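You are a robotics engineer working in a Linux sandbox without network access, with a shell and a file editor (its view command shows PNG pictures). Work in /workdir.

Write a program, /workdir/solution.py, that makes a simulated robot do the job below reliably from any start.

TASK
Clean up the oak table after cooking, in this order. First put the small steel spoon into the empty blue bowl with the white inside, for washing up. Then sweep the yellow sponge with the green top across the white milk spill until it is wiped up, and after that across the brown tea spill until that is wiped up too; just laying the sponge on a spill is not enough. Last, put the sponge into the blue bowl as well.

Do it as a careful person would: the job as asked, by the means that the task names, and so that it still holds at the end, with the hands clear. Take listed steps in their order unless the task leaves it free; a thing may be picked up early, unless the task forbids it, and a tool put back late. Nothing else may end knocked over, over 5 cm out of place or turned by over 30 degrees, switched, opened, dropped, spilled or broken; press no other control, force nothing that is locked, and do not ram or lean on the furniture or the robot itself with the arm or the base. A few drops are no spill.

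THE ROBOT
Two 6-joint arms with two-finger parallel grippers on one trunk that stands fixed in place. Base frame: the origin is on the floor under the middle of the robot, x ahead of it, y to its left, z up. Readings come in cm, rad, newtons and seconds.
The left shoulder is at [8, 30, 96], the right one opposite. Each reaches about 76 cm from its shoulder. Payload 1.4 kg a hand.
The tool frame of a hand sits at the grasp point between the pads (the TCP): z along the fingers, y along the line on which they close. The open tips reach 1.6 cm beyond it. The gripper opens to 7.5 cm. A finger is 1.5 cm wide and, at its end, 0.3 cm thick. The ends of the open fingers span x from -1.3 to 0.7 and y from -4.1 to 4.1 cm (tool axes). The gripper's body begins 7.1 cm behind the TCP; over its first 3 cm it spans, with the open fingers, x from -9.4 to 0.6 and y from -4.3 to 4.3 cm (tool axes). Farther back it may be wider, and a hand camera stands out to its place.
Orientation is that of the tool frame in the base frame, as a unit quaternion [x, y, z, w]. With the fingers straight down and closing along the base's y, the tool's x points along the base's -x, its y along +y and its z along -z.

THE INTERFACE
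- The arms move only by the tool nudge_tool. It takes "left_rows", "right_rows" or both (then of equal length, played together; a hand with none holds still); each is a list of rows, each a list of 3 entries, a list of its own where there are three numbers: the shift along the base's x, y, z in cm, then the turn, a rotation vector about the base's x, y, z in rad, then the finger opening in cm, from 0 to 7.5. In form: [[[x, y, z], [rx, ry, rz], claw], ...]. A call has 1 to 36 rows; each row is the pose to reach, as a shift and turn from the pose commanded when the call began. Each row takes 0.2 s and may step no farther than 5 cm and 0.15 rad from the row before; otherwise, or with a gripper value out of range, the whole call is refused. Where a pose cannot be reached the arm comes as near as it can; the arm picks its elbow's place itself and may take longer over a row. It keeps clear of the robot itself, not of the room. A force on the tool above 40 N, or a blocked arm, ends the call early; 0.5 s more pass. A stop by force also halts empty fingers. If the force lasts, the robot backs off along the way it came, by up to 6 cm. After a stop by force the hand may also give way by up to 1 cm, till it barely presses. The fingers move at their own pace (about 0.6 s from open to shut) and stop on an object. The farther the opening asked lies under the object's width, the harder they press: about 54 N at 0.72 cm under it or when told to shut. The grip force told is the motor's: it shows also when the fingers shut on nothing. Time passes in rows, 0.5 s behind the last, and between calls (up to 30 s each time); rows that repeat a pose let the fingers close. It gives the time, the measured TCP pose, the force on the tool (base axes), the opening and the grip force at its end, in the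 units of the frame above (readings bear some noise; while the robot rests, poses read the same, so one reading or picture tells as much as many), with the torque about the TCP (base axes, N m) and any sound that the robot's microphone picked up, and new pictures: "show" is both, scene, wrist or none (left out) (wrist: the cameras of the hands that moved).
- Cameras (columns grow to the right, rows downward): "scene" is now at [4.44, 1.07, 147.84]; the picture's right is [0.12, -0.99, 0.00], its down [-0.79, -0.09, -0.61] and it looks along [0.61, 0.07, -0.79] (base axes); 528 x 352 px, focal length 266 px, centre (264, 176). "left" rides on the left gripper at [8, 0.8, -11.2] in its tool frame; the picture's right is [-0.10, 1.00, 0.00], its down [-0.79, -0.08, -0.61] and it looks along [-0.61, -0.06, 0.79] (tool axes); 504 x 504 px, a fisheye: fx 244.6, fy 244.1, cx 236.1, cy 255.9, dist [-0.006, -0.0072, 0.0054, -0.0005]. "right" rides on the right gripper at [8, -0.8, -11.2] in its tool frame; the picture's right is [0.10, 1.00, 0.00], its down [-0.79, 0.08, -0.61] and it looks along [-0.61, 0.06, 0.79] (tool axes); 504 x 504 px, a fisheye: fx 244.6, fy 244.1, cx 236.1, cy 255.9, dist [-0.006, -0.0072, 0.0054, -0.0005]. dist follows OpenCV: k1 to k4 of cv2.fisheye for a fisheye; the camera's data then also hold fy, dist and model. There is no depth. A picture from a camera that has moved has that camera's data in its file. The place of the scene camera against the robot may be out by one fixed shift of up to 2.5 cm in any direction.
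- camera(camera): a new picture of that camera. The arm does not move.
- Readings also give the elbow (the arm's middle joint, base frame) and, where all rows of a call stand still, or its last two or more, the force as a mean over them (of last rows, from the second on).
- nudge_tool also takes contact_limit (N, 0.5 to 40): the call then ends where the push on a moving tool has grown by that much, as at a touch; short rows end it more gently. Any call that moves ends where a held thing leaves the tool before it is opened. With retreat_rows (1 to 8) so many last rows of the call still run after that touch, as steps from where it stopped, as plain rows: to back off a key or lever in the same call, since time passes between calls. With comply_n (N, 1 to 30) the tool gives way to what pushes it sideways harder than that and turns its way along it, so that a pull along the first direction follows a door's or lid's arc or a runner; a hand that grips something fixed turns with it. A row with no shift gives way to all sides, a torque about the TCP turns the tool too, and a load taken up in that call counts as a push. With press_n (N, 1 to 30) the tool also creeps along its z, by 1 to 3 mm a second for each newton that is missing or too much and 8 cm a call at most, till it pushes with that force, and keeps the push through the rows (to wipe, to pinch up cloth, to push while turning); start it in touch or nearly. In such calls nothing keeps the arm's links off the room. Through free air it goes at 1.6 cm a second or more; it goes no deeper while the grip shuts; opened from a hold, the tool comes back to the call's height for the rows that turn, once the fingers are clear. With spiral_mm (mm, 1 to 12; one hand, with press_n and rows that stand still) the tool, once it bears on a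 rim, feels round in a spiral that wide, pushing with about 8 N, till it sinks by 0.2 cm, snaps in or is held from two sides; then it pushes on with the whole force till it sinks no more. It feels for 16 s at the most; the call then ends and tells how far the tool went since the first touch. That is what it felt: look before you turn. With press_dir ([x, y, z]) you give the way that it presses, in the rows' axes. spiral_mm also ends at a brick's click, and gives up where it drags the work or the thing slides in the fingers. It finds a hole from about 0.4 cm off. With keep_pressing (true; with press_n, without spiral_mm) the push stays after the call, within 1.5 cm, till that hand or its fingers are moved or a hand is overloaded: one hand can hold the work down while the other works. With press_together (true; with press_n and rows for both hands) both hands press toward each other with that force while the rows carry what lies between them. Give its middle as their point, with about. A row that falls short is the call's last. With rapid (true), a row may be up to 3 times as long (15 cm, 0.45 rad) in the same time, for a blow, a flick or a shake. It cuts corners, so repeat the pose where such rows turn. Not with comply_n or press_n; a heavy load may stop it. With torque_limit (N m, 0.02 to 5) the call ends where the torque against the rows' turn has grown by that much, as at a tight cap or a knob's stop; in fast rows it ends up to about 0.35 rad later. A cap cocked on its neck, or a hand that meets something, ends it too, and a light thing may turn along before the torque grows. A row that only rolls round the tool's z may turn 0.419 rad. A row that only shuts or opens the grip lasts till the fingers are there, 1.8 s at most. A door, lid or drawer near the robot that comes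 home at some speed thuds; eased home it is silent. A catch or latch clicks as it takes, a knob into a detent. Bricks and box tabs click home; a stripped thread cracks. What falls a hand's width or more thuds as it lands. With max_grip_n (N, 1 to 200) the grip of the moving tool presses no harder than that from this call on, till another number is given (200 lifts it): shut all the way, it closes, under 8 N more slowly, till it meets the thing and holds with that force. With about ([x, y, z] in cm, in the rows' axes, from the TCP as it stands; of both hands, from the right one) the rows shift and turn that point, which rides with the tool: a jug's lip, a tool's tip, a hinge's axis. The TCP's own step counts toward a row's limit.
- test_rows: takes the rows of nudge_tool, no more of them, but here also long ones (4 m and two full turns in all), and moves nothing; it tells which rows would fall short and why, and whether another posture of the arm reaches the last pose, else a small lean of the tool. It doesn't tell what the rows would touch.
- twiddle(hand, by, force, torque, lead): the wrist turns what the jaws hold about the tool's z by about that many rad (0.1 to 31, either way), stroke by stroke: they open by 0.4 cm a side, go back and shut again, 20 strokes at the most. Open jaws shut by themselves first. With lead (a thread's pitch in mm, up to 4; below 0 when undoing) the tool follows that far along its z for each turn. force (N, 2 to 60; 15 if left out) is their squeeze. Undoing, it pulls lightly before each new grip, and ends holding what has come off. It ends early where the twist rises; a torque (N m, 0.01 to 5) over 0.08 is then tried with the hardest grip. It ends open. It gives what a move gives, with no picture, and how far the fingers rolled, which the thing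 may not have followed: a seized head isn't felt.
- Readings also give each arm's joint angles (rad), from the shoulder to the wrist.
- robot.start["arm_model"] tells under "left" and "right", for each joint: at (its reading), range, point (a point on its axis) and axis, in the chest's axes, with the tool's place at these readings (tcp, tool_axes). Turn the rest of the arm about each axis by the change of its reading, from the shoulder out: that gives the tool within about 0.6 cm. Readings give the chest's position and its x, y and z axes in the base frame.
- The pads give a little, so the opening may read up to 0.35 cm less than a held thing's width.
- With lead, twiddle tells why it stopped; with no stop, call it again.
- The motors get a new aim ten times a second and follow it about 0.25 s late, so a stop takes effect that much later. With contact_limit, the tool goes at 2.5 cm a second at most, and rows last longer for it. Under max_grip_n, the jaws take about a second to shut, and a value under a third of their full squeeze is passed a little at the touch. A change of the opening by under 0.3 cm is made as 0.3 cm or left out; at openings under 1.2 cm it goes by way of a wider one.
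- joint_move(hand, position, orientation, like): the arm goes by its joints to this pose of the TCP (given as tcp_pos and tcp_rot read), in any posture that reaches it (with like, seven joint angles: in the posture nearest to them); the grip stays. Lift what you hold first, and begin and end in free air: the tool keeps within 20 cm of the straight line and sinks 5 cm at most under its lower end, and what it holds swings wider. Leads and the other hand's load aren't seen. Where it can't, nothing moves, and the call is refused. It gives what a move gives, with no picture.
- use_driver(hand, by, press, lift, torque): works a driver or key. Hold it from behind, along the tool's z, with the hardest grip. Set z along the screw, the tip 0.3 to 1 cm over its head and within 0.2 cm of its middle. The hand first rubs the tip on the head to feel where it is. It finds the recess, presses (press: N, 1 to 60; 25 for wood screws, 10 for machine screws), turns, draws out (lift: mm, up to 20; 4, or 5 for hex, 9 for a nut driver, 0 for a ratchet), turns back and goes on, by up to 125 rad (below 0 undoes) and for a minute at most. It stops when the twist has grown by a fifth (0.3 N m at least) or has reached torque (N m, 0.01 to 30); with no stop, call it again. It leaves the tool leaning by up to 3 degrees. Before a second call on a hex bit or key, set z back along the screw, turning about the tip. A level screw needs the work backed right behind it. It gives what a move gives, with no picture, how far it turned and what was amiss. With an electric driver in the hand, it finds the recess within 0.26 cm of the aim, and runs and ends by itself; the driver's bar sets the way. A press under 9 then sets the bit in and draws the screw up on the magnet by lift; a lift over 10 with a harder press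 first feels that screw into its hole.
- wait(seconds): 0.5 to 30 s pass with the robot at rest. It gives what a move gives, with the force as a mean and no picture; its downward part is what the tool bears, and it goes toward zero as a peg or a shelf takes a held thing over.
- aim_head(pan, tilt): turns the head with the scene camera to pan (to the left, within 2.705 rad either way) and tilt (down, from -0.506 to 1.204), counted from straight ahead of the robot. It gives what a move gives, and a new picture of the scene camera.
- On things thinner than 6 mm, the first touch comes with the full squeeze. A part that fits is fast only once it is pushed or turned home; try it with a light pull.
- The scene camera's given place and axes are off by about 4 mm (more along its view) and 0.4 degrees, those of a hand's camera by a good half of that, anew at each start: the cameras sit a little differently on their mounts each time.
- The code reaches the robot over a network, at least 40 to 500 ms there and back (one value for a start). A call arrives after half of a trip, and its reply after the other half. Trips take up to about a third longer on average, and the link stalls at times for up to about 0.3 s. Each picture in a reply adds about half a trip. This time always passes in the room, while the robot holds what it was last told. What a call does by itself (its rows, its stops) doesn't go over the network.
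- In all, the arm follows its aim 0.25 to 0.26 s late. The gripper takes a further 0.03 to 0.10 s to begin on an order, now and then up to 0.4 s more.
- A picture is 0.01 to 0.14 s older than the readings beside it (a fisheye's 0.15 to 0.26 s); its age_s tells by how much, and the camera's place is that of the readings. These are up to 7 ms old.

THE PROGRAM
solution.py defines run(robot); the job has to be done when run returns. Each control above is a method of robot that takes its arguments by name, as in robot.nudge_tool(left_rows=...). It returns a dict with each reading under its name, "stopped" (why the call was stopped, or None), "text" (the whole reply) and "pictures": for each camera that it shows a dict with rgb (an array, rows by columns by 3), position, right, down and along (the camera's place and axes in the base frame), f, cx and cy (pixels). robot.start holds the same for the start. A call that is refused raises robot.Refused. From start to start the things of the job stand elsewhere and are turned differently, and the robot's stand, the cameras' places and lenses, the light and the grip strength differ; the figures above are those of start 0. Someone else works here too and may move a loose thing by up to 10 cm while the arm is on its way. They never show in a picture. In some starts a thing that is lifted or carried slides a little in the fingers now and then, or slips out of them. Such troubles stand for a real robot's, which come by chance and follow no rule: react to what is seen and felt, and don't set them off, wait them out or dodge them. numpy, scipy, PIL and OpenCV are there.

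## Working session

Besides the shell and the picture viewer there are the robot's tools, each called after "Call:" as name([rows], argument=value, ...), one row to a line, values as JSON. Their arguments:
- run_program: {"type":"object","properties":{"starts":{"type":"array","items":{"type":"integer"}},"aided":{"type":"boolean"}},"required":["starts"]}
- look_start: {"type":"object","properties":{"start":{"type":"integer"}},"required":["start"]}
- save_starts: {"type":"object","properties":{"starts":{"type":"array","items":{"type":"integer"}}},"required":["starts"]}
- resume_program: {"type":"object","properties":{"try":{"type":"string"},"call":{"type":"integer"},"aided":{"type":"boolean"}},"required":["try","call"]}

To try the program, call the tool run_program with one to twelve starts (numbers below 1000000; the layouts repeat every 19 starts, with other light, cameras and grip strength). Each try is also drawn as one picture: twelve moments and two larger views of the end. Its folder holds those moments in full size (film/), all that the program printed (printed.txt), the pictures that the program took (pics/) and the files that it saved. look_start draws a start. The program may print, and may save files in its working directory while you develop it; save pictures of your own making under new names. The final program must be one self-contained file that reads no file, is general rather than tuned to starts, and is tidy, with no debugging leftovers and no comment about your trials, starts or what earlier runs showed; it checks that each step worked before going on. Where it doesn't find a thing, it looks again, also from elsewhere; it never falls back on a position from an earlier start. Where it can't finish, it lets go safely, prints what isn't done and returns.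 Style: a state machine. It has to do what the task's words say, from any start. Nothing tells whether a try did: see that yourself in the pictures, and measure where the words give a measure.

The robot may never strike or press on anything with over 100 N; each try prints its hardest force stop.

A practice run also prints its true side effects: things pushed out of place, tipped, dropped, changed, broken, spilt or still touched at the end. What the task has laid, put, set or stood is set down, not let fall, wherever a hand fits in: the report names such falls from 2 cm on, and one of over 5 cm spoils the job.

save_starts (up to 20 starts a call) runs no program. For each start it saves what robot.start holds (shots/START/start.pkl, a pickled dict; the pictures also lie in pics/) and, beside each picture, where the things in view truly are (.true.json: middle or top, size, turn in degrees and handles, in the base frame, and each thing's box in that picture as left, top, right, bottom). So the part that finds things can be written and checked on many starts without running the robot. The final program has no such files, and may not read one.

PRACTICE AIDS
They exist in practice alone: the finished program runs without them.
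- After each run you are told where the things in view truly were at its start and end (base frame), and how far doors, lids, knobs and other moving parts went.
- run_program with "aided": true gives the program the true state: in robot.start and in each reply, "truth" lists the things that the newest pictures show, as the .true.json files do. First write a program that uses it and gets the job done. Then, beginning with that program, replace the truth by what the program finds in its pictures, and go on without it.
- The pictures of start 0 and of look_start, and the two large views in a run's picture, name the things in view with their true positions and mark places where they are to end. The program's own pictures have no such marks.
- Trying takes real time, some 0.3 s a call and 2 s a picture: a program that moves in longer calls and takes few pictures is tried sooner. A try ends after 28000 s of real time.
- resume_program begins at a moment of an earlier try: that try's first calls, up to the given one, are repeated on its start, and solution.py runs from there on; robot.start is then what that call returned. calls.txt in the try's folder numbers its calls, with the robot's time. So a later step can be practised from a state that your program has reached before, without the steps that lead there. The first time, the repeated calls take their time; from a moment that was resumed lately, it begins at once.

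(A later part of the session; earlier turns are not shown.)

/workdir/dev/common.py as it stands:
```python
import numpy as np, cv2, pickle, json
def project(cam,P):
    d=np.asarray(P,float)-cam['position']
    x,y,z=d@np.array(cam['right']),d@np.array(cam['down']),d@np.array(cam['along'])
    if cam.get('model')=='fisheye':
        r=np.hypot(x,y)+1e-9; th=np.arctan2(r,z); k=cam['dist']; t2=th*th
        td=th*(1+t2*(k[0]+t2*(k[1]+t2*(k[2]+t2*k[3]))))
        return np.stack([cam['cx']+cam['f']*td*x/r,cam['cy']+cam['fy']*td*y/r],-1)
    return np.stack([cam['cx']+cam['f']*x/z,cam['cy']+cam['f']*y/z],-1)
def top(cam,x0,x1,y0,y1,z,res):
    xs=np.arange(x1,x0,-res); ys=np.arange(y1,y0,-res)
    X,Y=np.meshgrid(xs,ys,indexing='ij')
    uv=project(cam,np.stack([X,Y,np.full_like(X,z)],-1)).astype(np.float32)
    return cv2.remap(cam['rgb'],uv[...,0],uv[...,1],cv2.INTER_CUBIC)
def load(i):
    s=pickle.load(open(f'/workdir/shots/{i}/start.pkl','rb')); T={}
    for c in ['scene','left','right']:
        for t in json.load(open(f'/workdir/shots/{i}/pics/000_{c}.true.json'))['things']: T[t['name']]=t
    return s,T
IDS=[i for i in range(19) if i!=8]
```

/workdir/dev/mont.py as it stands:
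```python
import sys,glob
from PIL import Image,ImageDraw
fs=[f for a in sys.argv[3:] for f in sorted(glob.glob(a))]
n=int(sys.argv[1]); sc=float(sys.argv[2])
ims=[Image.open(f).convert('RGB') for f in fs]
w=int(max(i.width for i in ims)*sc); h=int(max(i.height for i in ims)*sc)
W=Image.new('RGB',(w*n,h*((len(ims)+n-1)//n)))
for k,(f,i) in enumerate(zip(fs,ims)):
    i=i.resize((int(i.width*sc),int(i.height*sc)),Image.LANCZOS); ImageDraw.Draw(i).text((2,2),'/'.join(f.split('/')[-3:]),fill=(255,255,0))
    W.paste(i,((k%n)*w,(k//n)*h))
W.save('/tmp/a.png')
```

```bash
cd /workdir; cut -c1-220 runs/005_start12/printed.txt | tail -n +4; cut -c1-220 runs/005_start5/printed.txt | sed -n '8,28p'; python3 dev/mont.py 6 0.6 'runs/005_start12/pics/0*_right.png' 'runs/005_start5/pics/0*_right.png'
```

```text
spoon right t 10.0 pos [ 37.53 -12.18  99.26] err [-0.42 -0.12  0.26] [-0.   0.1  0.7] F [-3.1, -3.9, -2.4] op 7.5 0.2 None
spoon right t 11.4 pos [ 38.21 -11.7   93.56] err [0.26 0.36 0.56] [ 0.3 -0.5 -0.4] F [-0.2, -0.4, 2.3] op 7.5 0.1 None
spoon right t 12.7 pos [ 38.13 -11.9   90.01] err [0.18 0.16 0.01] [ 0.2 -0.4 -0.3] F [-0.5, 1.1, 1.8] op 3.5 0.1 None
spoon right t 13.7 pos [ 37.83 -12.33  87.65] err [-0.12 -0.27 -0.15] [-0.2 -0.3  0.1] F [-1.4, -0.4, 0.6] op 3.5 0.1 None
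touch 3.5 15.9 [37.9, -12.28, 86.72] [-0.1, 0.7, 5.4] op 3.5 0.0 None []
    {'name': 'steel spice spoon', 'centre': [40.0, -13.1, 85.6], 'size': [14.0, 3.3, 1.3], 'yaw': 153.0, 'tilt': 0, 'foot_top_z': [85.0, 86.3], 'handles': [[37.8, -12.0, 85.7]]}
grip 0 17.9 [38.12, -12.06, 86.7] [-0.7, 1.0, 3.7] op 1.1 56.3 None []
    {'name': 'steel spice spoon', 'centre': [40.0, -13.1, 85.6], 'size': [14.0, 3.3, 1.3], 'yaw': 153.0, 'tilt': 1, 'foot_top_z': [85.0, 86.3], 'handles': [[37.8, -11.9, 85.7]]}
lift right t 19.4 pos [ 37.68 -12.46  91.51] err [-0.44 -0.4  -1.19] [-1.3  1.7  0.1] F [-0.9, 0.9, -2.1] op 1.1 56.2 None
    {'name': 'steel spice spoon', 'centre': [39.5, -13.4, 90.4], 'size': [14.0, 3.3, 1.3], 'yaw': 153.0, 'tilt': 2, 'foot_top_z': [89.5, 91.2], 'handles': [[37.2, -12.3, 90.5]]}
lift right t 21.0 pos [ 38.11 -12.05  98.78] err [-0.01  0.01 -0.22] [-0.2  0.6 -0.2] F [-0.2, -1.1, -2.8] op 1.1 55.7 None
place right t 23.4 pos [ 44.34 -29.79 100.4 ] err [ 0.03 -0.08  0.74] [ 0.  -1.5 -1.1] F [-5.7, 0.5, -2.5] op 1.1 56.1 None
    {'name': 'steel spice spoon', 'centre': [45.4, -30.9, 98.4], 'size': [14.0, 3.3, 1.3], 'yaw': 136.0, 'tilt': 29, 'foot_top_z': [94.4, 102.4], 'handles': [[43.8, -29.4, 99.7]]}
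place right t 24.8 pos [ 44.53 -29.71  96.89] err [ 0.22 -0.    0.23] [ 0.  -0.5  0.1] F [0.1, -0.2, 1.0] op 1.1 56.0 None
    {'name': 'steel spice spoon', 'centre': [45.6, -30.9, 94.8], 'size': [14.0, 3.3, 1.3], 'yaw': 136.0, 'tilt': 30, 'foot_top_z': [90.8, 98.9], 'handles': [[44.0, -29.4, 96.2]]}
place right t 25.8 pos [ 44.25 -29.7   94.55] err [-0.06  0.01 -0.11] [0.1 0.4 0. ] F [1.6, 0.4, 1.2] op 1.1 56.4 None
    {'name': 'steel spice spoon', 'centre': [45.2, -30.9, 92.5], 'size': [14.0, 3.3, 1.3], 'yaw': 136.0, 'tilt': 31, 'foot_top_z': [88.3, 96.6], 'handles': [[43.7, -29.4, 93.8]]}
place right t 26.8 pos [ 44.32 -29.67  92.93] err [0.01 0.04 0.27] [0.1 0.1 0. ] F [0.1, -0.6, 1.4] op 1.1 56.1 None
    {'name': 'steel spice spoon', 'centre': [45.3, -30.9, 90.9], 'size': [14.0, 3.3, 1.3], 'yaw': 136.0, 'tilt': 30, 'foot_top_z': [86.8, 95.0], 'handles': [[43.8, -29.4, 92.2]]}
open 2.5 28.7 [44.31, -29.69, 92.92] [0.3, -0.3, 0.3] op 2.5 0.0 None []
    {'name': 'steel spice spoon', 'centre': [45.4, -30.9, 89.9], 'size': [14.0, 3.3, 1.3], 'yaw': 135.0, 'tilt': 35, 'foot_top_z': [85.3, 94.4], 'handles': [[43.9, -29.5, 91.3]]}
lift right t 30.4 pos [ 44.15 -29.73 100.34] err [-0.16 -0.02 -0.32] [-0.  0.  0.] F [-6.3, -0.4, -3.2] op 2.5 0.0 None
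    {'name': 'steel spice spoon', 'centre': [45.4, -30.9, 89.9], 'size': [14.0, 3.3, 1.3], 'yaw': 135.0, 'tilt': 35, 'foot_top_z': [85.3, 94.4], 'handles': [[43.9, -29.5, 91.3]]}
sponge right t 35.5 pos [ 39.93   2.15 100.02] err [ 0.29 -0.25  0.02] [-0.1 -0.8 -0.4] F [-4.1, -3.7, -1.8] op 7.47 0.0 None
sponge right t 37.0 pos [39.61  2.34 93.52] err [-0.03 -0.06 -0.48] [-0.8  0.5  0.1] F [1.0, 1.0, 0.4] op 7.47 0.1 None
sponge right t 38.3 pos [39.65  2.59 91.15] err [0.01 0.19 0.15] [0.3 0.  0.2] F [3.3, 3.5, 1.3] op 7.47 0.0 None
sponge right t 39.5 pos [39.71  2.57 88.54] err [0.07 0.17 0.94] [ 0.9 -0.9  0.1] F [0.3, -0.7, 1.2] op 7.47 0.1 None
touch 7.5 41.5 [39.63, 2.53, 86.94] [0.3, -0.4, 4.6] op 7.47 0.6 None []
grip 4.2 43.3 [39.53, 2.67, 86.89] [-0.4, -1.3, 3.1] op 4.33 8.3 None []
lift right t 45.1 pos [39.51  2.49 97.79] err [-0.02 -0.18 -1.21] [-0.3  0.6  0.2] F [-2.6, -1.9, -0.6] op 4.3 7.1 None
place right t 49.2 pos [ 47.33 -34.23  98.94] err [-0.16  0.08  0.14] [-0.5 -0.2 -0.1] F [-3.7, 2.0, -3.2] op 4.3 7.7 None
    {'name': 'sponge', 'centre': [47.9, -33.7, 98.8], 'corners': [[53.1, -32.8, 97.5], [48.7, -28.4, 97.6], [42.7, -34.5, 97.6], [47.2, -39.0, 97.4]], 'top_z': 100.5}
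place right t 50.5 pos [ 47.59 -34.41  95.12] err [ 0.1  -0.1   0.32] [ 0.1 -0.1  0.2] F [1.1, 0.5, 1.0] op 4.3 7.1 None
    {'name': 'sponge', 'centre': [48.2, -33.9, 95.0], 'corners': [[53.4, -32.9, 93.7], [48.9, -28.5, 93.8], [43.0, -34.7, 93.8], [47.4, -39.1, 93.6]], 'top_z': 96.8}
place right t 51.5 pos [ 47.57 -34.31  92.73] err [ 0.08 -0.   -0.07] [-0.  -0.2  0.3] F [0.9, -0.6, 2.1] op 4.3 7.3 None
    {'name': 'sponge', 'centre': [48.2, -33.9, 92.6], 'corners': [[53.4, -33.0, 91.3], [48.9, -28.5, 91.4], [43.0, -34.7, 91.4], [47.2, -39.1, 93.8]], 'top_z': 94.4}
place right t 52.5 pos [ 47.52 -34.35  90.84] err [ 0.03 -0.04  0.04] [ 0.1 -0.1  0.2] F [0.4, 0.1, 1.1] op 4.3 6.8 None
    {'name': 'sponge', 'centre': [48.1, -33.9, 90.7], 'corners': [[53.3, -32.9, 89.5], [48.8, -28.5, 89.5], [42.9, -34.7, 89.6], [47.2, -39.1, 91.9]], 'top_z': 92.5}
open 6.8 54.4 [47.85, -34.39, 90.91] [0.8, -0.6, 1.7] op 6.83 0.5 None []
    {'name': 'sponge', 'centre': [48.5, -33.9, 89.9], 'corners': [[54.0, -32.9, 90.4], [49.3, -28.4, 89.8], [43.1, -34.8, 89.4], [47.7, -39.4, 90.1]], 'top_z': 92.5}
lift right t 56.1 pos [ 47.01 -34.15  99.97] err [-0.48  0.16 -0.83] [ 0.4  1.6 -0.1] F [-0.9, 0.1, -2.0] op 6.83 0.8 None
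    {'name': 'sponge', 'centre': [47.6, -33.7, 98.9], 'corners': [[53.1, -32.7, 99.1], [48.4, -28.2, 98.6], [42.2, -34.6, 98.6], [46.8, -39.2, 99.1]], 'top_z': 101.4}
    {'name': 'steel spice spoon', 'centre': [44.9, -30.0, 90.2], 'size': [14.0, 3.3, 1.3], 'yaw': 134.0, 'tilt': 38, 'foot_top_z': [85.3, 95.0], 'handles': [[43.6, -28.6, 91.8]]}
park right t 59.2 pos [ 28.55 -45.12 103.29] err [ 0.55 -0.12  0.29] [-0.2 -0.   0.8] F [2.1, -1.6, 1.9] op 7.5 0.0 None
touch 3.5 15.2 [42.63, -15.86, 86.33] [-0.5, 0.1, 5.8] op 3.51 0.3 None []
    {'name': 'steel spice spoon', 'centre': [44.3, -17.2, 85.6], 'size': [14.0, 3.3, 1.3], 'yaw': 145.0, 'tilt': 0, 'foot_top_z': [85.0, 86.3], 'handles': [[42.2, -15.7, 85.7]]}
grip 0 17.3 [42.71, -15.85, 86.31] [0.8, 1.7, 4.6] op 1.21 56.7 None []
    {'name': 'steel spice spoon', 'centre': [44.7, -16.8, 85.6], 'size': [14.0, 3.3, 1.3], 'yaw': 144.0, 'tilt': 2, 'foot_top_z': [84.9, 86.4], 'handles': [[42.7, -15.3, 85.7]]}
lift right t 18.7 pos [ 42.2  -16.11  90.67] err [-0.51 -0.26 -1.64] [-0.8  2.   0.2] F [-0.8, 0.4, -2.6] op 1.21 56.6 None
    {'name': 'steel spice spoon', 'centre': [44.1, -17.1, 89.8], 'size': [14.0, 3.3, 1.3], 'yaw': 144.0, 'tilt': 2, 'foot_top_z': [89.0, 90.6], 'handles': [[42.1, -15.6, 90.0]]}
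lift right t 20.4 pos [ 42.91 -15.72  98.75] err [ 0.2   0.13 -0.25] [0.2 0.3 0.1] F [0.4, 0.6, -2.2] op 1.21 57.0 None
place right t 22.8 pos [ 54.49 -32.13 100.07] err [-0.72  0.73  0.54] [-0.9 -0.7 -0.3] F [5.4, 0.1, 3.1] op 1.21 56.6 None
    {'name': 'steel spice spoon', 'centre': [57.3, -34.2, 101.5], 'size': [14.0, 3.3, 1.3], 'yaw': 133.0, 'tilt': 9, 'foot_top_z': [99.7, 103.3], 'handles': [[55.6, -32.4, 101.9]]}
place right t 24.1 pos [ 55.79 -32.98  98.12] err [ 0.58 -0.12  1.59] [ 0.  -3.8 -0. ] F [-12.1, 0.5, -4.9] op 1.21 56.4 None
    {'name': 'steel spice spoon', 'centre': [57.3, -34.9, 97.0], 'size': [14.0, 3.3, 1.3], 'yaw': 134.0, 'tilt': 11, 'foot_top_z': [95.0, 98.9], 'handles': [[55.5, -33.2, 97.5]]}
place right t 25.3 pos [ 54.81 -32.76  93.82] err [-0.4   0.1  -0.71] [0.4 2.2 0.2] F [-2.4, -0.3, 0.2] op 1.21 57.3 None
    {'name': 'steel spice spoon', 'centre': [56.2, -34.8, 92.3], 'size': [14.0, 3.3, 1.3], 'yaw': 133.0, 'tilt': 15, 'foot_top_z': [89.9, 94.7], 'handles': [[54.5, -33.1, 93.0]]}
place right t 26.3 pos [ 55.24 -32.82  91.98] err [ 0.03  0.04 -0.55] [0.1 0.6 0.2] F [5.2, -0.8, 2.3] op 1.21 56.3 None
    {'name': 'steel spice spoon', 'centre': [56.7, -34.9, 90.6], 'size': [14.0, 3.3, 1.3], 'yaw': 134.0, 'tilt': 14, 'foot_top_z': [88.3, 92.8], 'handles': [[55.1, -33.1, 91.2]]}
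open 2.5 28.2 [55.25, -32.84, 91.97] [0.5, -0.3, 1.5] op 2.5 0.0 None []
    {'name': 'steel spice spoon', 'centre': [55.7, -33.8, 89.6], 'size': [14.0, 3.3, 1.3], 'yaw': 134.0, 'tilt': 32, 'foot_top_z': [85.3, 93.9], 'handles': [[54.2, -32.3, 91.0]]}
lift right t 29.7 pos [ 54.8  -32.82  97.85] err [-0.41  0.04 -2.68] [0.1 1.8 0.1] F [7.7, -0.4, 1.1] op 2.5 0.1 None
    {'name': 'steel spice spoon', 'centre': [55.7, -33.8, 89.6], 'size': [14.0, 3.3, 1.3], 'yaw': 134.0, 'tilt': 32, 'foot_top_z': [85.3, 93.9], 'handles': [[54.2, -32.4, 91.0]]}
sponge right t 35.0 pos [ 42.01   1.81 100.58] err [ 1.53 -3.16  0.58] [ -0.    2.4 -14. ] F [7.4, 3.6, 3.6] op 7.51 0.0 None
sponge right t 36.4 pos [40.19  4.47 93.96] err [-0.29 -0.5  -0.04] [-0.2  0.6  0.1] F [-10.2, -7.8, -4.5] op 7.51 0.0 None
```

View /tmp/a.png

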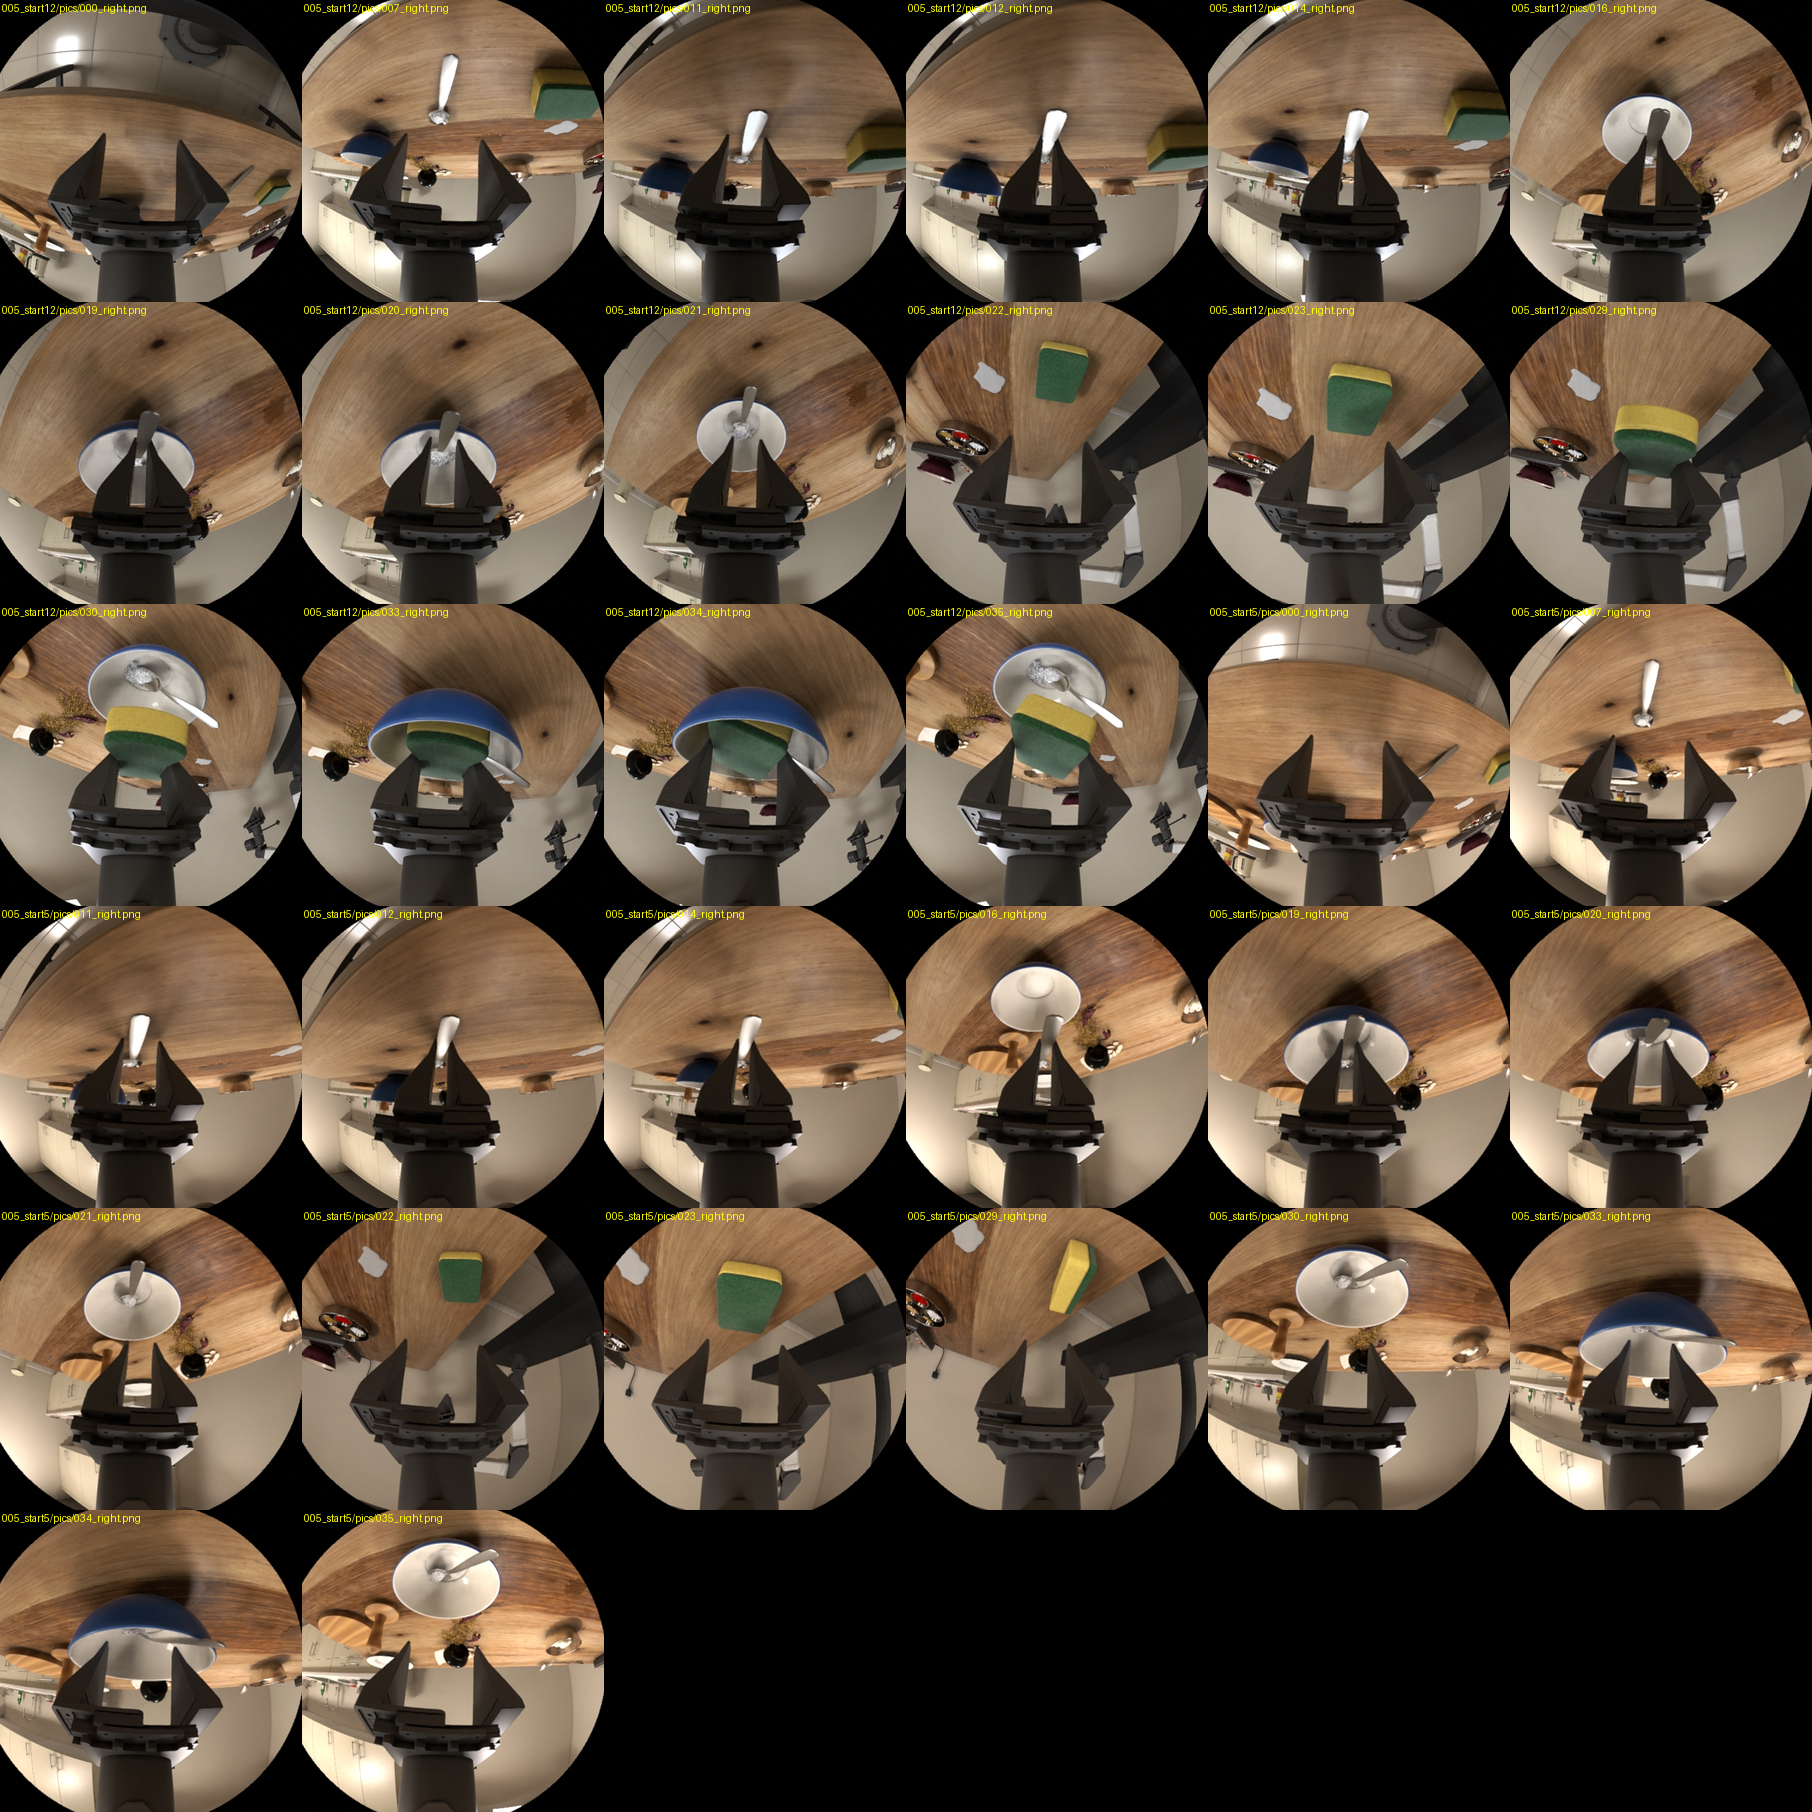

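```bash
cd /workdir/dev; cat > p0_head.py <<'E'
"""Clean up the table: spoon into the bowl, wipe up the milk, then the tea, sponge into the bowl.

A state machine. SURVEY looks at the table with both hands parked and picks the next open step;
the other states each do one move of that step, check it, and lead back to SURVEY.
Lengths are in cm and angles in rad, in the base frame. A hand pose is (x, y, z, heading, lean):
the fingers close level, across the heading, and lean from straight down toward the heading.
"""
from dataclasses import dataclass, replace
from enum import Enum, auto

import cv2
import numpy as np
from scipy.ndimage import map_coordinates
from scipy.optimize import least_squares
from scipy.spatial import ConvexHull
from scipy.spatial.transform import Rotation

TABLE = 85.0                            # nominal height of the top; touch and sight refine it
ZONE = ((20.0, 80.0), (-58.0, 50.0))    # x and y range that the hands can work in
BOWL_RADIUS, BOWL_HEIGHT = 7.4, 6.8
SPONGE_LENGTH, SPONGE_WIDTH, SPONGE_HEIGHT = 9.0, 6.0, 3.2
SPONGE_PAD = 0.7                        # thickness of the green top
SPOON_LENGTH = 14.0
OPEN = 7.5
UP = np.array([0.0, 0.0, 1.0])


class Setback(Exception):
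    """A move did not work out: make the hands safe and look again."""


class Stuck(Exception):
    """The job cannot be carried on."""


@dataclass
class Thing:
    """Where something lies: its middle on the table top, and the way its length points.

    A spoon's yaw points to the end of its handle. A sponge on its side has its green face to the right.
    """
    at: np.ndarray
    yaw: float = 0.0
    on_side: bool = False
    in_bowl: bool = False


# ---------------------------------------------------------------- geometry

def wrap(angle):
    return (angle + np.pi) % (2 * np.pi) - np.pi


def bearing(angle):
    """Level unit vectors at these angles from the base's x."""
    angle = np.asarray(angle, float)
    return np.stack([np.cos(angle), np.sin(angle), np.zeros_like(angle)], -1)


def azimuth(vector):
    return np.arctan2(vector[..., 1], vector[..., 0])


def apart(a, b):
    """Level distance."""
    return np.linalg.norm((a - b)[..., :2], axis=-1)


def on_table(x, y):
    return np.array([x, y, TABLE])


def ring(radius, count):
    return radius * bearing(np.arange(count) * 2 * np.pi / count)


def laid_out(points, at, yaw):
    """Points of a thing's own frame, for the thing at these places and yaws: shape (..., points, 3)."""
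    along, across = bearing(yaw)[..., None, :], bearing(yaw + np.pi / 2)[..., None, :]
    return at[..., None, :] + points[:, :1] * along + points[:, 1:2] * across + points[:, 2:] * UP


def rounded_box(length, width, heights, corner):
    """Points whose hull is an upright box with rounded corners."""
    angles = (np.arange(4)[:, None] + np.linspace(0, 1, 5)).ravel() * np.pi / 2
    signs = np.repeat([[1, 1, 0], [-1, 1, 0], [-1, -1, 0], [1, -1, 0]], 5, axis=0)
    outline = signs * [length / 2 - corner, width / 2 - corner, 0] + corner * bearing(angles)
    return np.vstack([outline + height * UP for height in heights])


E
cat > p1_vision.py <<'E'
# ---------------------------------------------------------------- pictures

class View:
    """One picture with its camera. A hand camera's view also has the hand's place and axes."""

    def __init__(self, picture, tcp=None, tool=None):
        self.rgb = picture["rgb"].astype(np.float32)
        self.position = np.array(picture["position"], float)
        self.axes = np.array([picture["right"], picture["down"], picture["along"]], float)
        self.focal = np.array([picture["f"], picture.get("fy", picture["f"])])
        self.centre = np.array([picture["cx"], picture["cy"]]) - 0.5
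        self.tcp, self.tool = tcp, tool
        self.angles = np.linspace(0, 1.35, 400)
        if picture.get("model") == "fisheye":
            self.radii = self.angles * np.polyval([*picture["dist"][::-1], 1], self.angles ** 2)
        else:
            self.radii = np.tan(self.angles)
        rows, columns = np.indices(self.rgb.shape[:2])
        self.rays = self.rays_at(np.stack([columns, rows], -1))
        self.clear = np.ones(rows.shape, bool) if tcp is None else self.past_the_hand()

    def project(self, points):
        local = (points - self.position) @ self.axes.T
        off_axis = np.linalg.norm(local[..., :2], axis=-1) + 1e-9
        radius = np.interp(np.arctan2(off_axis, local[..., 2]), self.angles, self.radii)
        return self.centre + self.focal * local[..., :2] * (radius / off_axis)[..., None]

    def rays_at(self, pixels):
        offset = (pixels - self.centre) / self.focal
        radius = np.linalg.norm(offset, axis=-1, keepdims=True) + 1e-9
        angle = np.interp(radius, self.radii, self.angles)
        return np.concatenate([offset / radius * np.sin(angle), np.cos(angle)], -1) @ self.axes

    def hit(self, rays, height):
        """Where rays meet the level plane at this height."""
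        return self.position + rays * (height - self.position[2]) / np.minimum(rays[..., 2:], -0.02)

    def past_the_hand(self):
        """The pixels inside the lens's circle that the open fingers and the gripper leave free."""
        rays, eye = self.rays @ self.tool, (self.position - self.tcp) @ self.tool
        level = eye + rays * (1.8 - eye[2]) / np.maximum(rays[..., 2:], 0.02)
        between = (np.abs(level[..., 1]) < 3.2) & (level[..., 0] > -9)
        return ((level[..., 0] > 1.0) | between) & (self.rays @ self.axes[2] > np.cos(1.02))


class Colours:
    """Colour maps that shade changes little: log ratios of the channels."""

    def __init__(self, rgb):
        logs = np.log(np.maximum(rgb, 0) + 5)
        self.red = logs[..., 0] - logs[..., 1]
        self.yellow = logs[..., 1] - logs[..., 2]
        self.white = logs.min(-1)
        self.bright = logs.max(-1)
        self.tint = np.abs(self.red - 0.05) + np.abs(self.yellow - 0.1)


class TopView(Colours):
    """A picture redrawn from straight above, true to scale at one height."""

    def __init__(self, view, height, zone=ZONE, step=0.25):
        self.corner, self.step = np.array([zone[0][0], zone[1][0]]), step
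        x, y = np.meshgrid(np.arange(*zone[0], step), np.arange(*zone[1], step), indexing="ij")
        self.points = np.stack([x, y, np.full_like(x, TABLE)], -1)
        u, v = np.moveaxis(view.project(self.points + (height - TABLE) * UP).astype(np.float32), -1, 0)
        self.seen = cv2.remap(view.clear.astype(np.uint8), u, v, cv2.INTER_NEAREST) > 0
        rgb = cv2.remap(cv2.GaussianBlur(view.rgb, (0, 0), 0.7), u, v, cv2.INTER_LINEAR)
        if not self.seen.any():
            raise Setback("the camera does not see the place")
        rgb[~self.seen] = np.median(rgb[self.seen], axis=0)
        super().__init__(rgb)

    def sample(self, values, points, order=0):
        cells = np.moveaxis((points[..., :2] - self.corner) / self.step, -1, 0)
        return map_coordinates(values, cells, order=order, mode="nearest")

    def smooth(self, values, sigma):
        return cv2.GaussianBlur(values.astype(np.float32), (0, 0), sigma / self.step)

    def wood(self):
        """Cells with the colour of the table top."""
        warm = self.seen & (self.tint > 0.3) & (self.red > 0.15)
        like = self.seen & (self.tint > 0.17)
        for values, spread in ((self.red, 0.22), (self.yellow, 0.3), (self.bright, 0.7)):
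            like &= np.abs(values - np.median(values[warm] if warm.any() else values)) < spread
        return like


def around(at, half):
    return (at[0] - half, at[0] + half), (at[1] - half, at[1] + half)


@dataclass
class Fit:
    """A thing fitted to a picture, with the hand's true tilt and rise against its readings."""
    thing: Thing
    tilt: np.ndarray
    rise: float
    misfit: float


def fit_outlines(view, outlines, guess):
    """Fit convex shapes to the rays of their outlines: pairs of (rays, points of the shape)."""
    pivot = view.position if view.tcp is None else view.tcp
    loose = np.array([30, 30, 3] + ([0.005, 0.005, 1.0] if view.tcp is None else [0.06, 0.06, 0.6]))
    start = np.array([guess.at[0], guess.at[1], guess.yaw, 0, 0, 0])
    ahead = outlines[0][0].mean(0)
    frame = Rotation.align_vectors([UP], [ahead])[0]

    def flat(rays):
        rays = frame.apply(rays)
        return view.focal[0] * rays[:, :2] / np.maximum(rays[:, 2:], 1e-3)

    def gaps(p):
        turn = Rotation.from_rotvec([p[3], p[4], 0])
        eye = pivot + turn.apply(view.position - pivot) + p[5] * UP
        found = []
        for pixels, shape in seen:
            rays = turn.inv().apply(laid_out(shape, on_table(p[0], p[1]), p[2]) - eye)
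            sides = ConvexHull(flat(rays), qhull_options="QJ").equations
            found.append((pixels @ sides[:, :2].T + sides[:, 2]).max(1))
        return np.concatenate(found)

    def residuals(p, scale):
        gap = gaps(p)
        robust = np.sign(gap) * scale * np.sqrt(np.log1p((gap / scale) ** 2))
        return np.concatenate([robust * np.sqrt(20 / len(gap)), (p - start) / loose])

    seen = [(flat(rays), shape) for rays, shape in outlines]
    best = start
    for scale in (20.0, 2.0):
        best = least_squares(residuals, best, args=(scale,), x_scale=[1, 1, 0.1, 0.05, 0.05, 0.5],
                             method="lm", max_nfev=300).x
    return Fit(replace(guess, at=on_table(best[0], best[1]), yaw=best[2]),
               np.array([best[3], best[4], 0]), best[5], np.percentile(np.abs(gaps(best)), 70))


def outline_rays(view, mask):
    """Rays through the border of a mask's largest part, except where something hides it."""
    double = cv2.resize(mask.astype(np.float32), None, fx=3, fy=3, interpolation=cv2.INTER_LINEAR)
    contours, _ = cv2.findContours((double > 0.5).astype(np.uint8), cv2.RETR_EXTERNAL, cv2.CHAIN_APPROX_NONE)
    pixels = (max(contours, key=len)[:, 0] - 1) / 3
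    free = cv2.erode(view.clear.astype(np.uint8), np.ones((7, 7), np.uint8), borderValue=0)
    columns, rows = np.clip(pixels, 0, None).astype(int).T
    pixels = pixels[free[rows, columns] > 0]
    return view.rays_at(pixels[::max(1, len(pixels) // 120)])


def find_sponge(view, bowl=None):
    """The yellow and green blob of a sponge's size, fitted lying flat or on its side."""
    rgb = cv2.GaussianBlur(view.rgb, (0, 0), 0.7)
    colours = Colours(rgb)
    spots = view.hit(view.rays, TABLE + SPONGE_HEIGHT)
    area = ((spots - view.position) ** 2).sum(-1) / view.focal.prod()
    inside = view.clear & (colours.bright > 2.9)
    for axis, (low, high) in enumerate(ZONE):
        inside &= (spots[..., axis] > low - 10) & (spots[..., axis] < high)
    green = inside & (colours.red < -0.06) & (colours.yellow - colours.red > 0.25)
    both = green | inside & (colours.yellow - colours.red > 0.4)
    both = cv2.morphologyEx(both.astype(np.uint8), cv2.MORPH_OPEN, np.ones((3, 3), np.uint8))
    count, labels = cv2.connectedComponents(both)
    sizes, greens = (np.bincount(labels.ravel(), (area * m).ravel(), count) for m in (both, green))
    greens[(sizes < 14) | (sizes > 130)] = 0
    if greens.max() < 0.6:
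        return None
    whole = labels == greens.argmax()
    green &= whole
    if bowl is not None and apart(view.hit(view.rays[whole].mean(0), TABLE + BOWL_HEIGHT), bowl.at) < 5.5:
        return Fit(Thing(bowl.at, in_bowl=True), np.zeros(3), 0.0, 0.0)

    def guess(mask):
        (x, y), (a, b), angle = cv2.minAreaRect(spots[mask][:, :2].astype(np.float32))
        return Thing(on_table(x, y), np.radians(angle) + (np.pi / 2 if b > a else 0))

    outline = outline_rays(view, whole)
    if len(outline) < 20:
        return None
    flat = (outline, rounded_box(SPONGE_LENGTH, SPONGE_WIDTH, (0, SPONGE_HEIGHT), 0.6))
    fits = []
    if green.sum() > 0.3 * whole.sum():
        pad = rounded_box(SPONGE_LENGTH, SPONGE_WIDTH, (SPONGE_HEIGHT - SPONGE_PAD, SPONGE_HEIGHT), 0.6)
        fits.append(fit_outlines(view, [flat, (outline_rays(view, green), pad)], guess(green)))
    if not fits or fits[0].misfit > 2.0:
        upright = (outline, flat[1][:, [0, 2, 1]] + [0, -SPONGE_HEIGHT / 2, SPONGE_WIDTH / 2])
        for turn in np.arange(4) * np.pi / 4:
            first = replace(guess(whole), yaw=guess(whole).yaw + turn)
            fits.append(fit_outlines(view, [flat], first))
            fits.append(fit_outlines(view, [upright], replace(first, on_side=True)))
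    best = min(fits, key=lambda fit: fit.misfit)
    if best.thing.on_side:
        to_green = view.rays[green].mean(0) - view.rays[whole].mean(0)
        best.thing.yaw += np.pi * (to_green @ bearing(best.thing.yaw + np.pi / 2) > 0)
    return best if best.misfit < 4.0 else None


def find_bowl(view, zone=ZONE):
    """The white disc of the rim's size with some blue at its border."""
    top = TopView(view, TABLE + BOWL_HEIGHT, zone)
    top.seen[:] = True
    white = top.smooth(top.white - 2 * np.minimum(top.tint, 0.4), 0.25)
    spokes = ring(1.0, 48)
    centres = top.points[::2, ::2].reshape(-1, 1, 3)
    inner, outer = (top.sample(white, centres + (BOWL_RADIUS + d) * spokes) for d in (-0.9, 0.9))
    scores = np.clip(inner - outer, 0, 0.6).mean(1) / 0.6
    centre = centres[scores.argmax(), 0]
    if scores.max() < 0.4:
        return None
    border = centre + np.vstack([ring(radius, 90) for radius in np.arange(6.5, 11, 0.25)])
    if view.tcp is None and (top.sample(top.red + top.yellow, border) < -0.1).sum() < 5:
        return None
    radii = np.arange(-1.4, 1.4, 0.05) + BOWL_RADIUS
    points = centre + BOWL_HEIGHT * UP + radii[:, None, None] * spokes
    pixels = view.project(points)[..., ::-1]
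    whiteness = Colours(cv2.GaussianBlur(view.rgb, (0, 0), 0.8))
    profile = map_coordinates(np.exp(whiteness.white), np.moveaxis(pixels, -1, 0), order=1, mode="nearest")
    steps = profile[:-4] - profile[4:]
    edge = points[steps.argmax(0) + 2, np.arange(len(spokes))]
    beyond = profile[np.minimum(steps.argmax(0) + 8, len(radii) - 1), np.arange(len(spokes))]
    rays = (edge - view.position)[profile.max(0) > 1.4 * beyond]
    if len(rays) < 16:
        return None
    rays /= np.linalg.norm(rays, axis=1, keepdims=True)
    fit = fit_outlines(view, [(rays, ring(BOWL_RADIUS, 72) + BOWL_HEIGHT * UP)], Thing(centre))
    fit.score = scores.max()
    return fit


def find_spoon(view, zone=ZONE):
    """The grey streak with a wide head that has wood on both sides."""
    top = TopView(view, TABLE + 0.7, zone, 0.2)
    tint = top.smooth(np.minimum(top.tint, 0.9), 0.15)
    stations = np.linspace(0.5 - SPOON_LENGTH / 2, SPOON_LENGTH / 2 - 0.5, 14)
    head = (stations > -6.2) & (stations < -3)
    body, flank = np.where(head, 0.9, 0.1), np.where(stations < -2, 2.7, 1.5)
    probes = np.stack([np.stack([stations, side, 0 * side], -1)
                       for side in (-flank, -body, 0 * body, body, flank)]).reshape(-1, 3)

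    def best_of(centres, yaws, order):
        scores = []
        for yaw in yaws:
            values = top.sample(tint, laid_out(probes, centres, yaw), order).reshape(len(centres), 5, -1)
            contrast = np.minimum(values[:, 0], values[:, 4]) - values[:, 1:4].mean(1)
            scores.append(np.tanh(contrast / 0.25).mean(1))
        turn, place = np.unravel_index(np.argmax(scores), np.shape(scores))
        return Thing(centres[place], yaws[turn]), scores[turn][place]

    greyer = top.smooth(tint, 1.2) - tint > 0.04
    centres = top.points[::2, ::2][greyer[::2, ::2]]
    if not len(centres):
        return None
    spoon, _ = best_of(centres, np.radians(np.arange(0, 360, 5)), 0)
    nudges = np.stack(np.meshgrid(np.arange(-12, 13) * 0.1, np.arange(-5, 6) * 0.1, [0.0]), -1).reshape(-1, 3)
    spoon, score = best_of(laid_out(nudges, spoon.at, spoon.yaw), spoon.yaw + np.radians(np.arange(-5, 6)), 1)
    spoon.score = score
    return spoon if score > 0.0 else None


def find_front_edge(top):
    """The table's near edge, x = a + b y: the longest line with the bright top beyond it."""
    y = np.arange(-40.0, 40.0)
    lines = np.stack(np.meshgrid(np.arange(ZONE[0][0] + 1, 55, 0.25), np.arange(-0.3, 0.3, 0.01)), -1).reshape(-1, 2)
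    points = np.stack(np.broadcast_arrays(lines[:, :1] + lines[:, 1:] * y, y), -1)
    step = top.sample(top.bright, points + [0.6, 0]) - top.sample(top.bright, points - [0.6, 0])
    return lines[np.clip(step, 0, 0.7).mean(1).argmax()]


def spill_mark(top, name):
    """The map on which a spill stands out: milk is greyer than the wood, tea is yellower."""
    return top.smooth(-top.tint if name == "milk" else top.yellow, 0.3)


def find_spill(top, name):
    """The middle of the puddle: a patch that stands out from the bare wood all around it."""
    mark, wood = spill_mark(top, name), top.wood().astype(np.float32)
    centres = top.points[::2, ::2].reshape(-1, 1, 3)
    centres = centres[top.sample(wood, centres + ring(5.2, 24)).mean(1) > 0.7]
    if not len(centres):
        return None
    disc = centres + np.vstack([ring(0.7, 4), ring(1.4, 8), ring(2.0, 12)])
    outside = np.percentile(top.sample(mark, centres + ring(4.8, 24)), 80, axis=1)
    scores = np.percentile(top.sample(mark, disc), 35, axis=1) - outside
    if name == "tea":
        redder = np.median(top.sample(top.red, disc), axis=1) - np.median(top.sample(top.red, centres + ring(4.8, 24)), axis=1)
        scores[redder < -0.02] = 0
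    return centres[:, 0], scores


E
cat > tv.py <<'E'
import sys,time
exec(open('p0_head.py').read()+open('p1_vision.py').read())
from common import load,IDS
for i in IDS:
    s,T=load(i); v=View(s['pictures']['scene']); t0=time.time()
    b=find_bowl(v); sp=find_spoon(v); g=find_sponge(v); top=TopView(v,TABLE); e=find_front_edge(top)
    d=lambda t,n:(t.at[:2]-T[n]['centre'][:2]).round(1)
    o=f'{i} '
    if b: o+=f"bowl {d(b.thing,'cereal bowl')} {b.score:.2f} m{b.misfit:.1f} r{b.rise:.1f} "
    if sp: o+=f"spoon {d(sp,'steel spice spoon')} {np.degrees(wrap(sp.yaw-np.radians(T['steel spice spoon']['yaw']))):.0f} {sp.score:.2f} "
    if g: o+=f"sponge {d(g.thing,'sponge')} m{g.misfit:.1f} {g.thing.on_side} "
    m=np.array(T['round steel masala box']['centre']) if 'round steel masala box' in T else np.array([76.1,44.3,0])
    o+=f'edge {e[0]-m[0]:.1f} {e[1]:.2f} '
    for n in('milk','tea'):
        c,sc=find_spill(top,n); k=sc.argmax(); far=apart(c,c[k])>5; k2=np.where(far,sc,-1).argmax()
        o+=f'{n} {(c[k]-m)[:2].round(1)} {sc[k]:.2f}/{sc[k2]:.2f}@{(c[k2]-m)[:2].round(0)} '
    print(o,f'{time.time()-t0:.1f}s')
E
python3 tv.py
```

```text
0 bowl [-0.8 -0.1] 1.00 m0.2 r-0.1 spoon [-1.1 -0.6] -1 0.58 sponge [-0.1 -0.1] m0.6 False edge -39.8 0.00 milk [-14.6 -26.3] 0.33/0.14@[-38. -42.] tea [-10.6 -42.8] 0.14/0.11@[  0. -71.]  2.6s
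1 bowl [1.5 0.3] 1.00 m0.4 r-0.1 spoon [ 3.4 34.8] -125 0.59 sponge [1.  0.2] m0.4 False edge -37.6 0.00 milk [-12.1 -25.8] 0.32/0.09@[-26. -42.] tea [ -7.6 -42.3] 0.14/0.12@[  9. -96.]  2.8s
2 spoon [ 2.4 -1. ] -4 0.77 sponge [ 2.4 -0.2] m1.0 False edge -37.1 -0.01 milk [-11.1 -26.8] 0.46/0.16@[-31. -50.] tea [ -7.1 -43.8] 0.11/0.09@[-14. -99.]  2.6s
3 spoon [-1.   1.5] -4 0.82 sponge [-0.6  1.7] m0.4 False edge -40.1 0.01 milk [-14.6 -24.3] 0.44/0.20@[-23. -50.] tea [-32.1 -30.8] 0.13/0.13@[  5. -93.]  2.2s
4 bowl [ 0.9 -0.5] 1.00 m0.2 r-0.3 spoon [ 1.1 -0.7] -1 0.66 sponge [ 1.3 -0.3] m0.3 False edge -38.1 0.00 milk [-12.6 -27.3] 0.33/0.12@[-31. -44.] tea [  1.4 -71.3] 0.14/0.13@[ -9. -43.]  2.3s
5 spoon [1.5 0. ] 0 0.73 sponge [ 1.8 -0.1] m0.4 False edge -37.3 0.01 milk [-12.1 -26.8] 0.24/0.18@[-21. -54.] tea [ -7.6 -42.3] 0.17/0.05@[  8. -69.]  2.1s
6 spoon [40.5 40.9] 82 0.74 sponge [1.1 2.7] m0.4 False edge -38.3 0.01 milk [-13.1 -23.8] 0.37/0.11@[-36.   7.] tea [-28.1 -30.8] 0.15/0.13@[ -9. -40.]  1.7s
7 bowl [0.5 0.4] 1.00 m0.2 r-0.5 spoon [0.7 0.7] -2 0.81 sponge [0.8 0.4] m0.4 False edge -38.1 0.01 milk [-12.6 -26.3] 0.26/0.21@[-32. -55.] tea [-29.1 -34.3] 0.16/0.08@[-25. -59.]  1.7s
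9 bowl [ 1.4 -0.3] 1.00 m0.3 r-0.5 spoon [12.6 30.5] -51 0.54 sponge [ 1.3 -0.6] m0.4 False edge -37.3 0.00 milk [-11.6 -26.8] 0.26/0.11@[-18. -16.] tea [ -8.6 -42.3] 0.13/0.07@[-16. -99.]  1.8s
10 bowl [1.6 0.5] 0.90 m0.8 r0.6 spoon [1.1 0.7] 0 0.82 sponge [1.  0.6] m0.4 False edge -38.1 0.00 milk [-12.6 -25.8] 0.41/0.16@[-26. -52.] tea [  7.4 -93.8] 0.12/0.11@[ -9. -42.]  1.9s
11 spoon [-0.7 -0.5] 1 0.85 sponge [-0.  -0.2] m0.4 False edge -39.6 0.00 milk [-13.6 -26.8] 0.47/0.21@[-30. -50.] tea [ -9.6 -42.3] 0.15/0.11@[  1. -71.]  2.4s
12 spoon [1.9 0.9] 3 0.67 sponge [1.8 0.6] m0.3 False edge -37.1 0.00 milk [-11.6 -26.3] 0.25/0.15@[-20. -48.] tea [ -8.6 -41.8] 0.17/0.15@[  3. -69.]  2.1s
13 spoon [ 1.5 -0.3] -3 0.84 sponge [1.4 0.1] m0.4 False edge -37.8 0.00 milk [-12.1 -26.3] 0.50/0.19@[-34. -55.] tea [  1.9 -71.3] 0.16/0.11@[  8. -95.]  2.2s
14 bowl [-0.9 -1.5] 0.85 m0.5 r-0.4 spoon [-1.1 -1.8] 2 0.58 sponge [-0.8 -1.7] m0.3 False edge -39.6 0.01 milk [-26.1   2.2] 0.19/0.18@[-15. -27.] tea [  0.4 -72.8] 0.15/0.10@[  7. -34.]  1.8s
15 bowl [-1.3  1.7] 1.00 m0.2 r-0.5 spoon [-0.7  1.3] 0 0.84 sponge [-0.7  1.4] m0.3 False edge -39.8 -0.01 milk [-14.6 -25.3] 0.35/0.17@[-38. -39.] tea [-10.6 -41.3] 0.13/0.12@[  7. -68.]  2.0s
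16 bowl [ 0.7 -2. ] 1.00 m1.0 r1.2 spoon [-0.7 -1.1] 0 0.66 sponge [ 0.3 -0.7] m0.9 False edge -39.6 0.01 milk [-13.6 -27.8] 0.35/0.16@[-33. -58.] tea [ -9.6 -43.8] 0.14/0.12@[  -6. -102.]  2.0s
17 bowl [ 0.5 -1.5] 1.00 m0.5 r-0.9 spoon [ 1.  -1.5] -1 0.85 sponge [ 0.4 -1.4] m0.5 False edge -38.3 0.01 milk [-12.6 -28.3] 0.34/0.19@[-17. -51.] tea [ -9.1 -44.3] 0.15/0.12@[  3. -93.]  1.9s
18 spoon [-1.4  0.4] 0 0.89 sponge [-1.5  0.5] m0.3 False edge -40.6 0.01 milk [-15.1 -26.3] 0.33/0.26@[-34.   9.] tea [ -0.1 -91.8] 0.18/0.17@[-11. -42.]  2.9s
```

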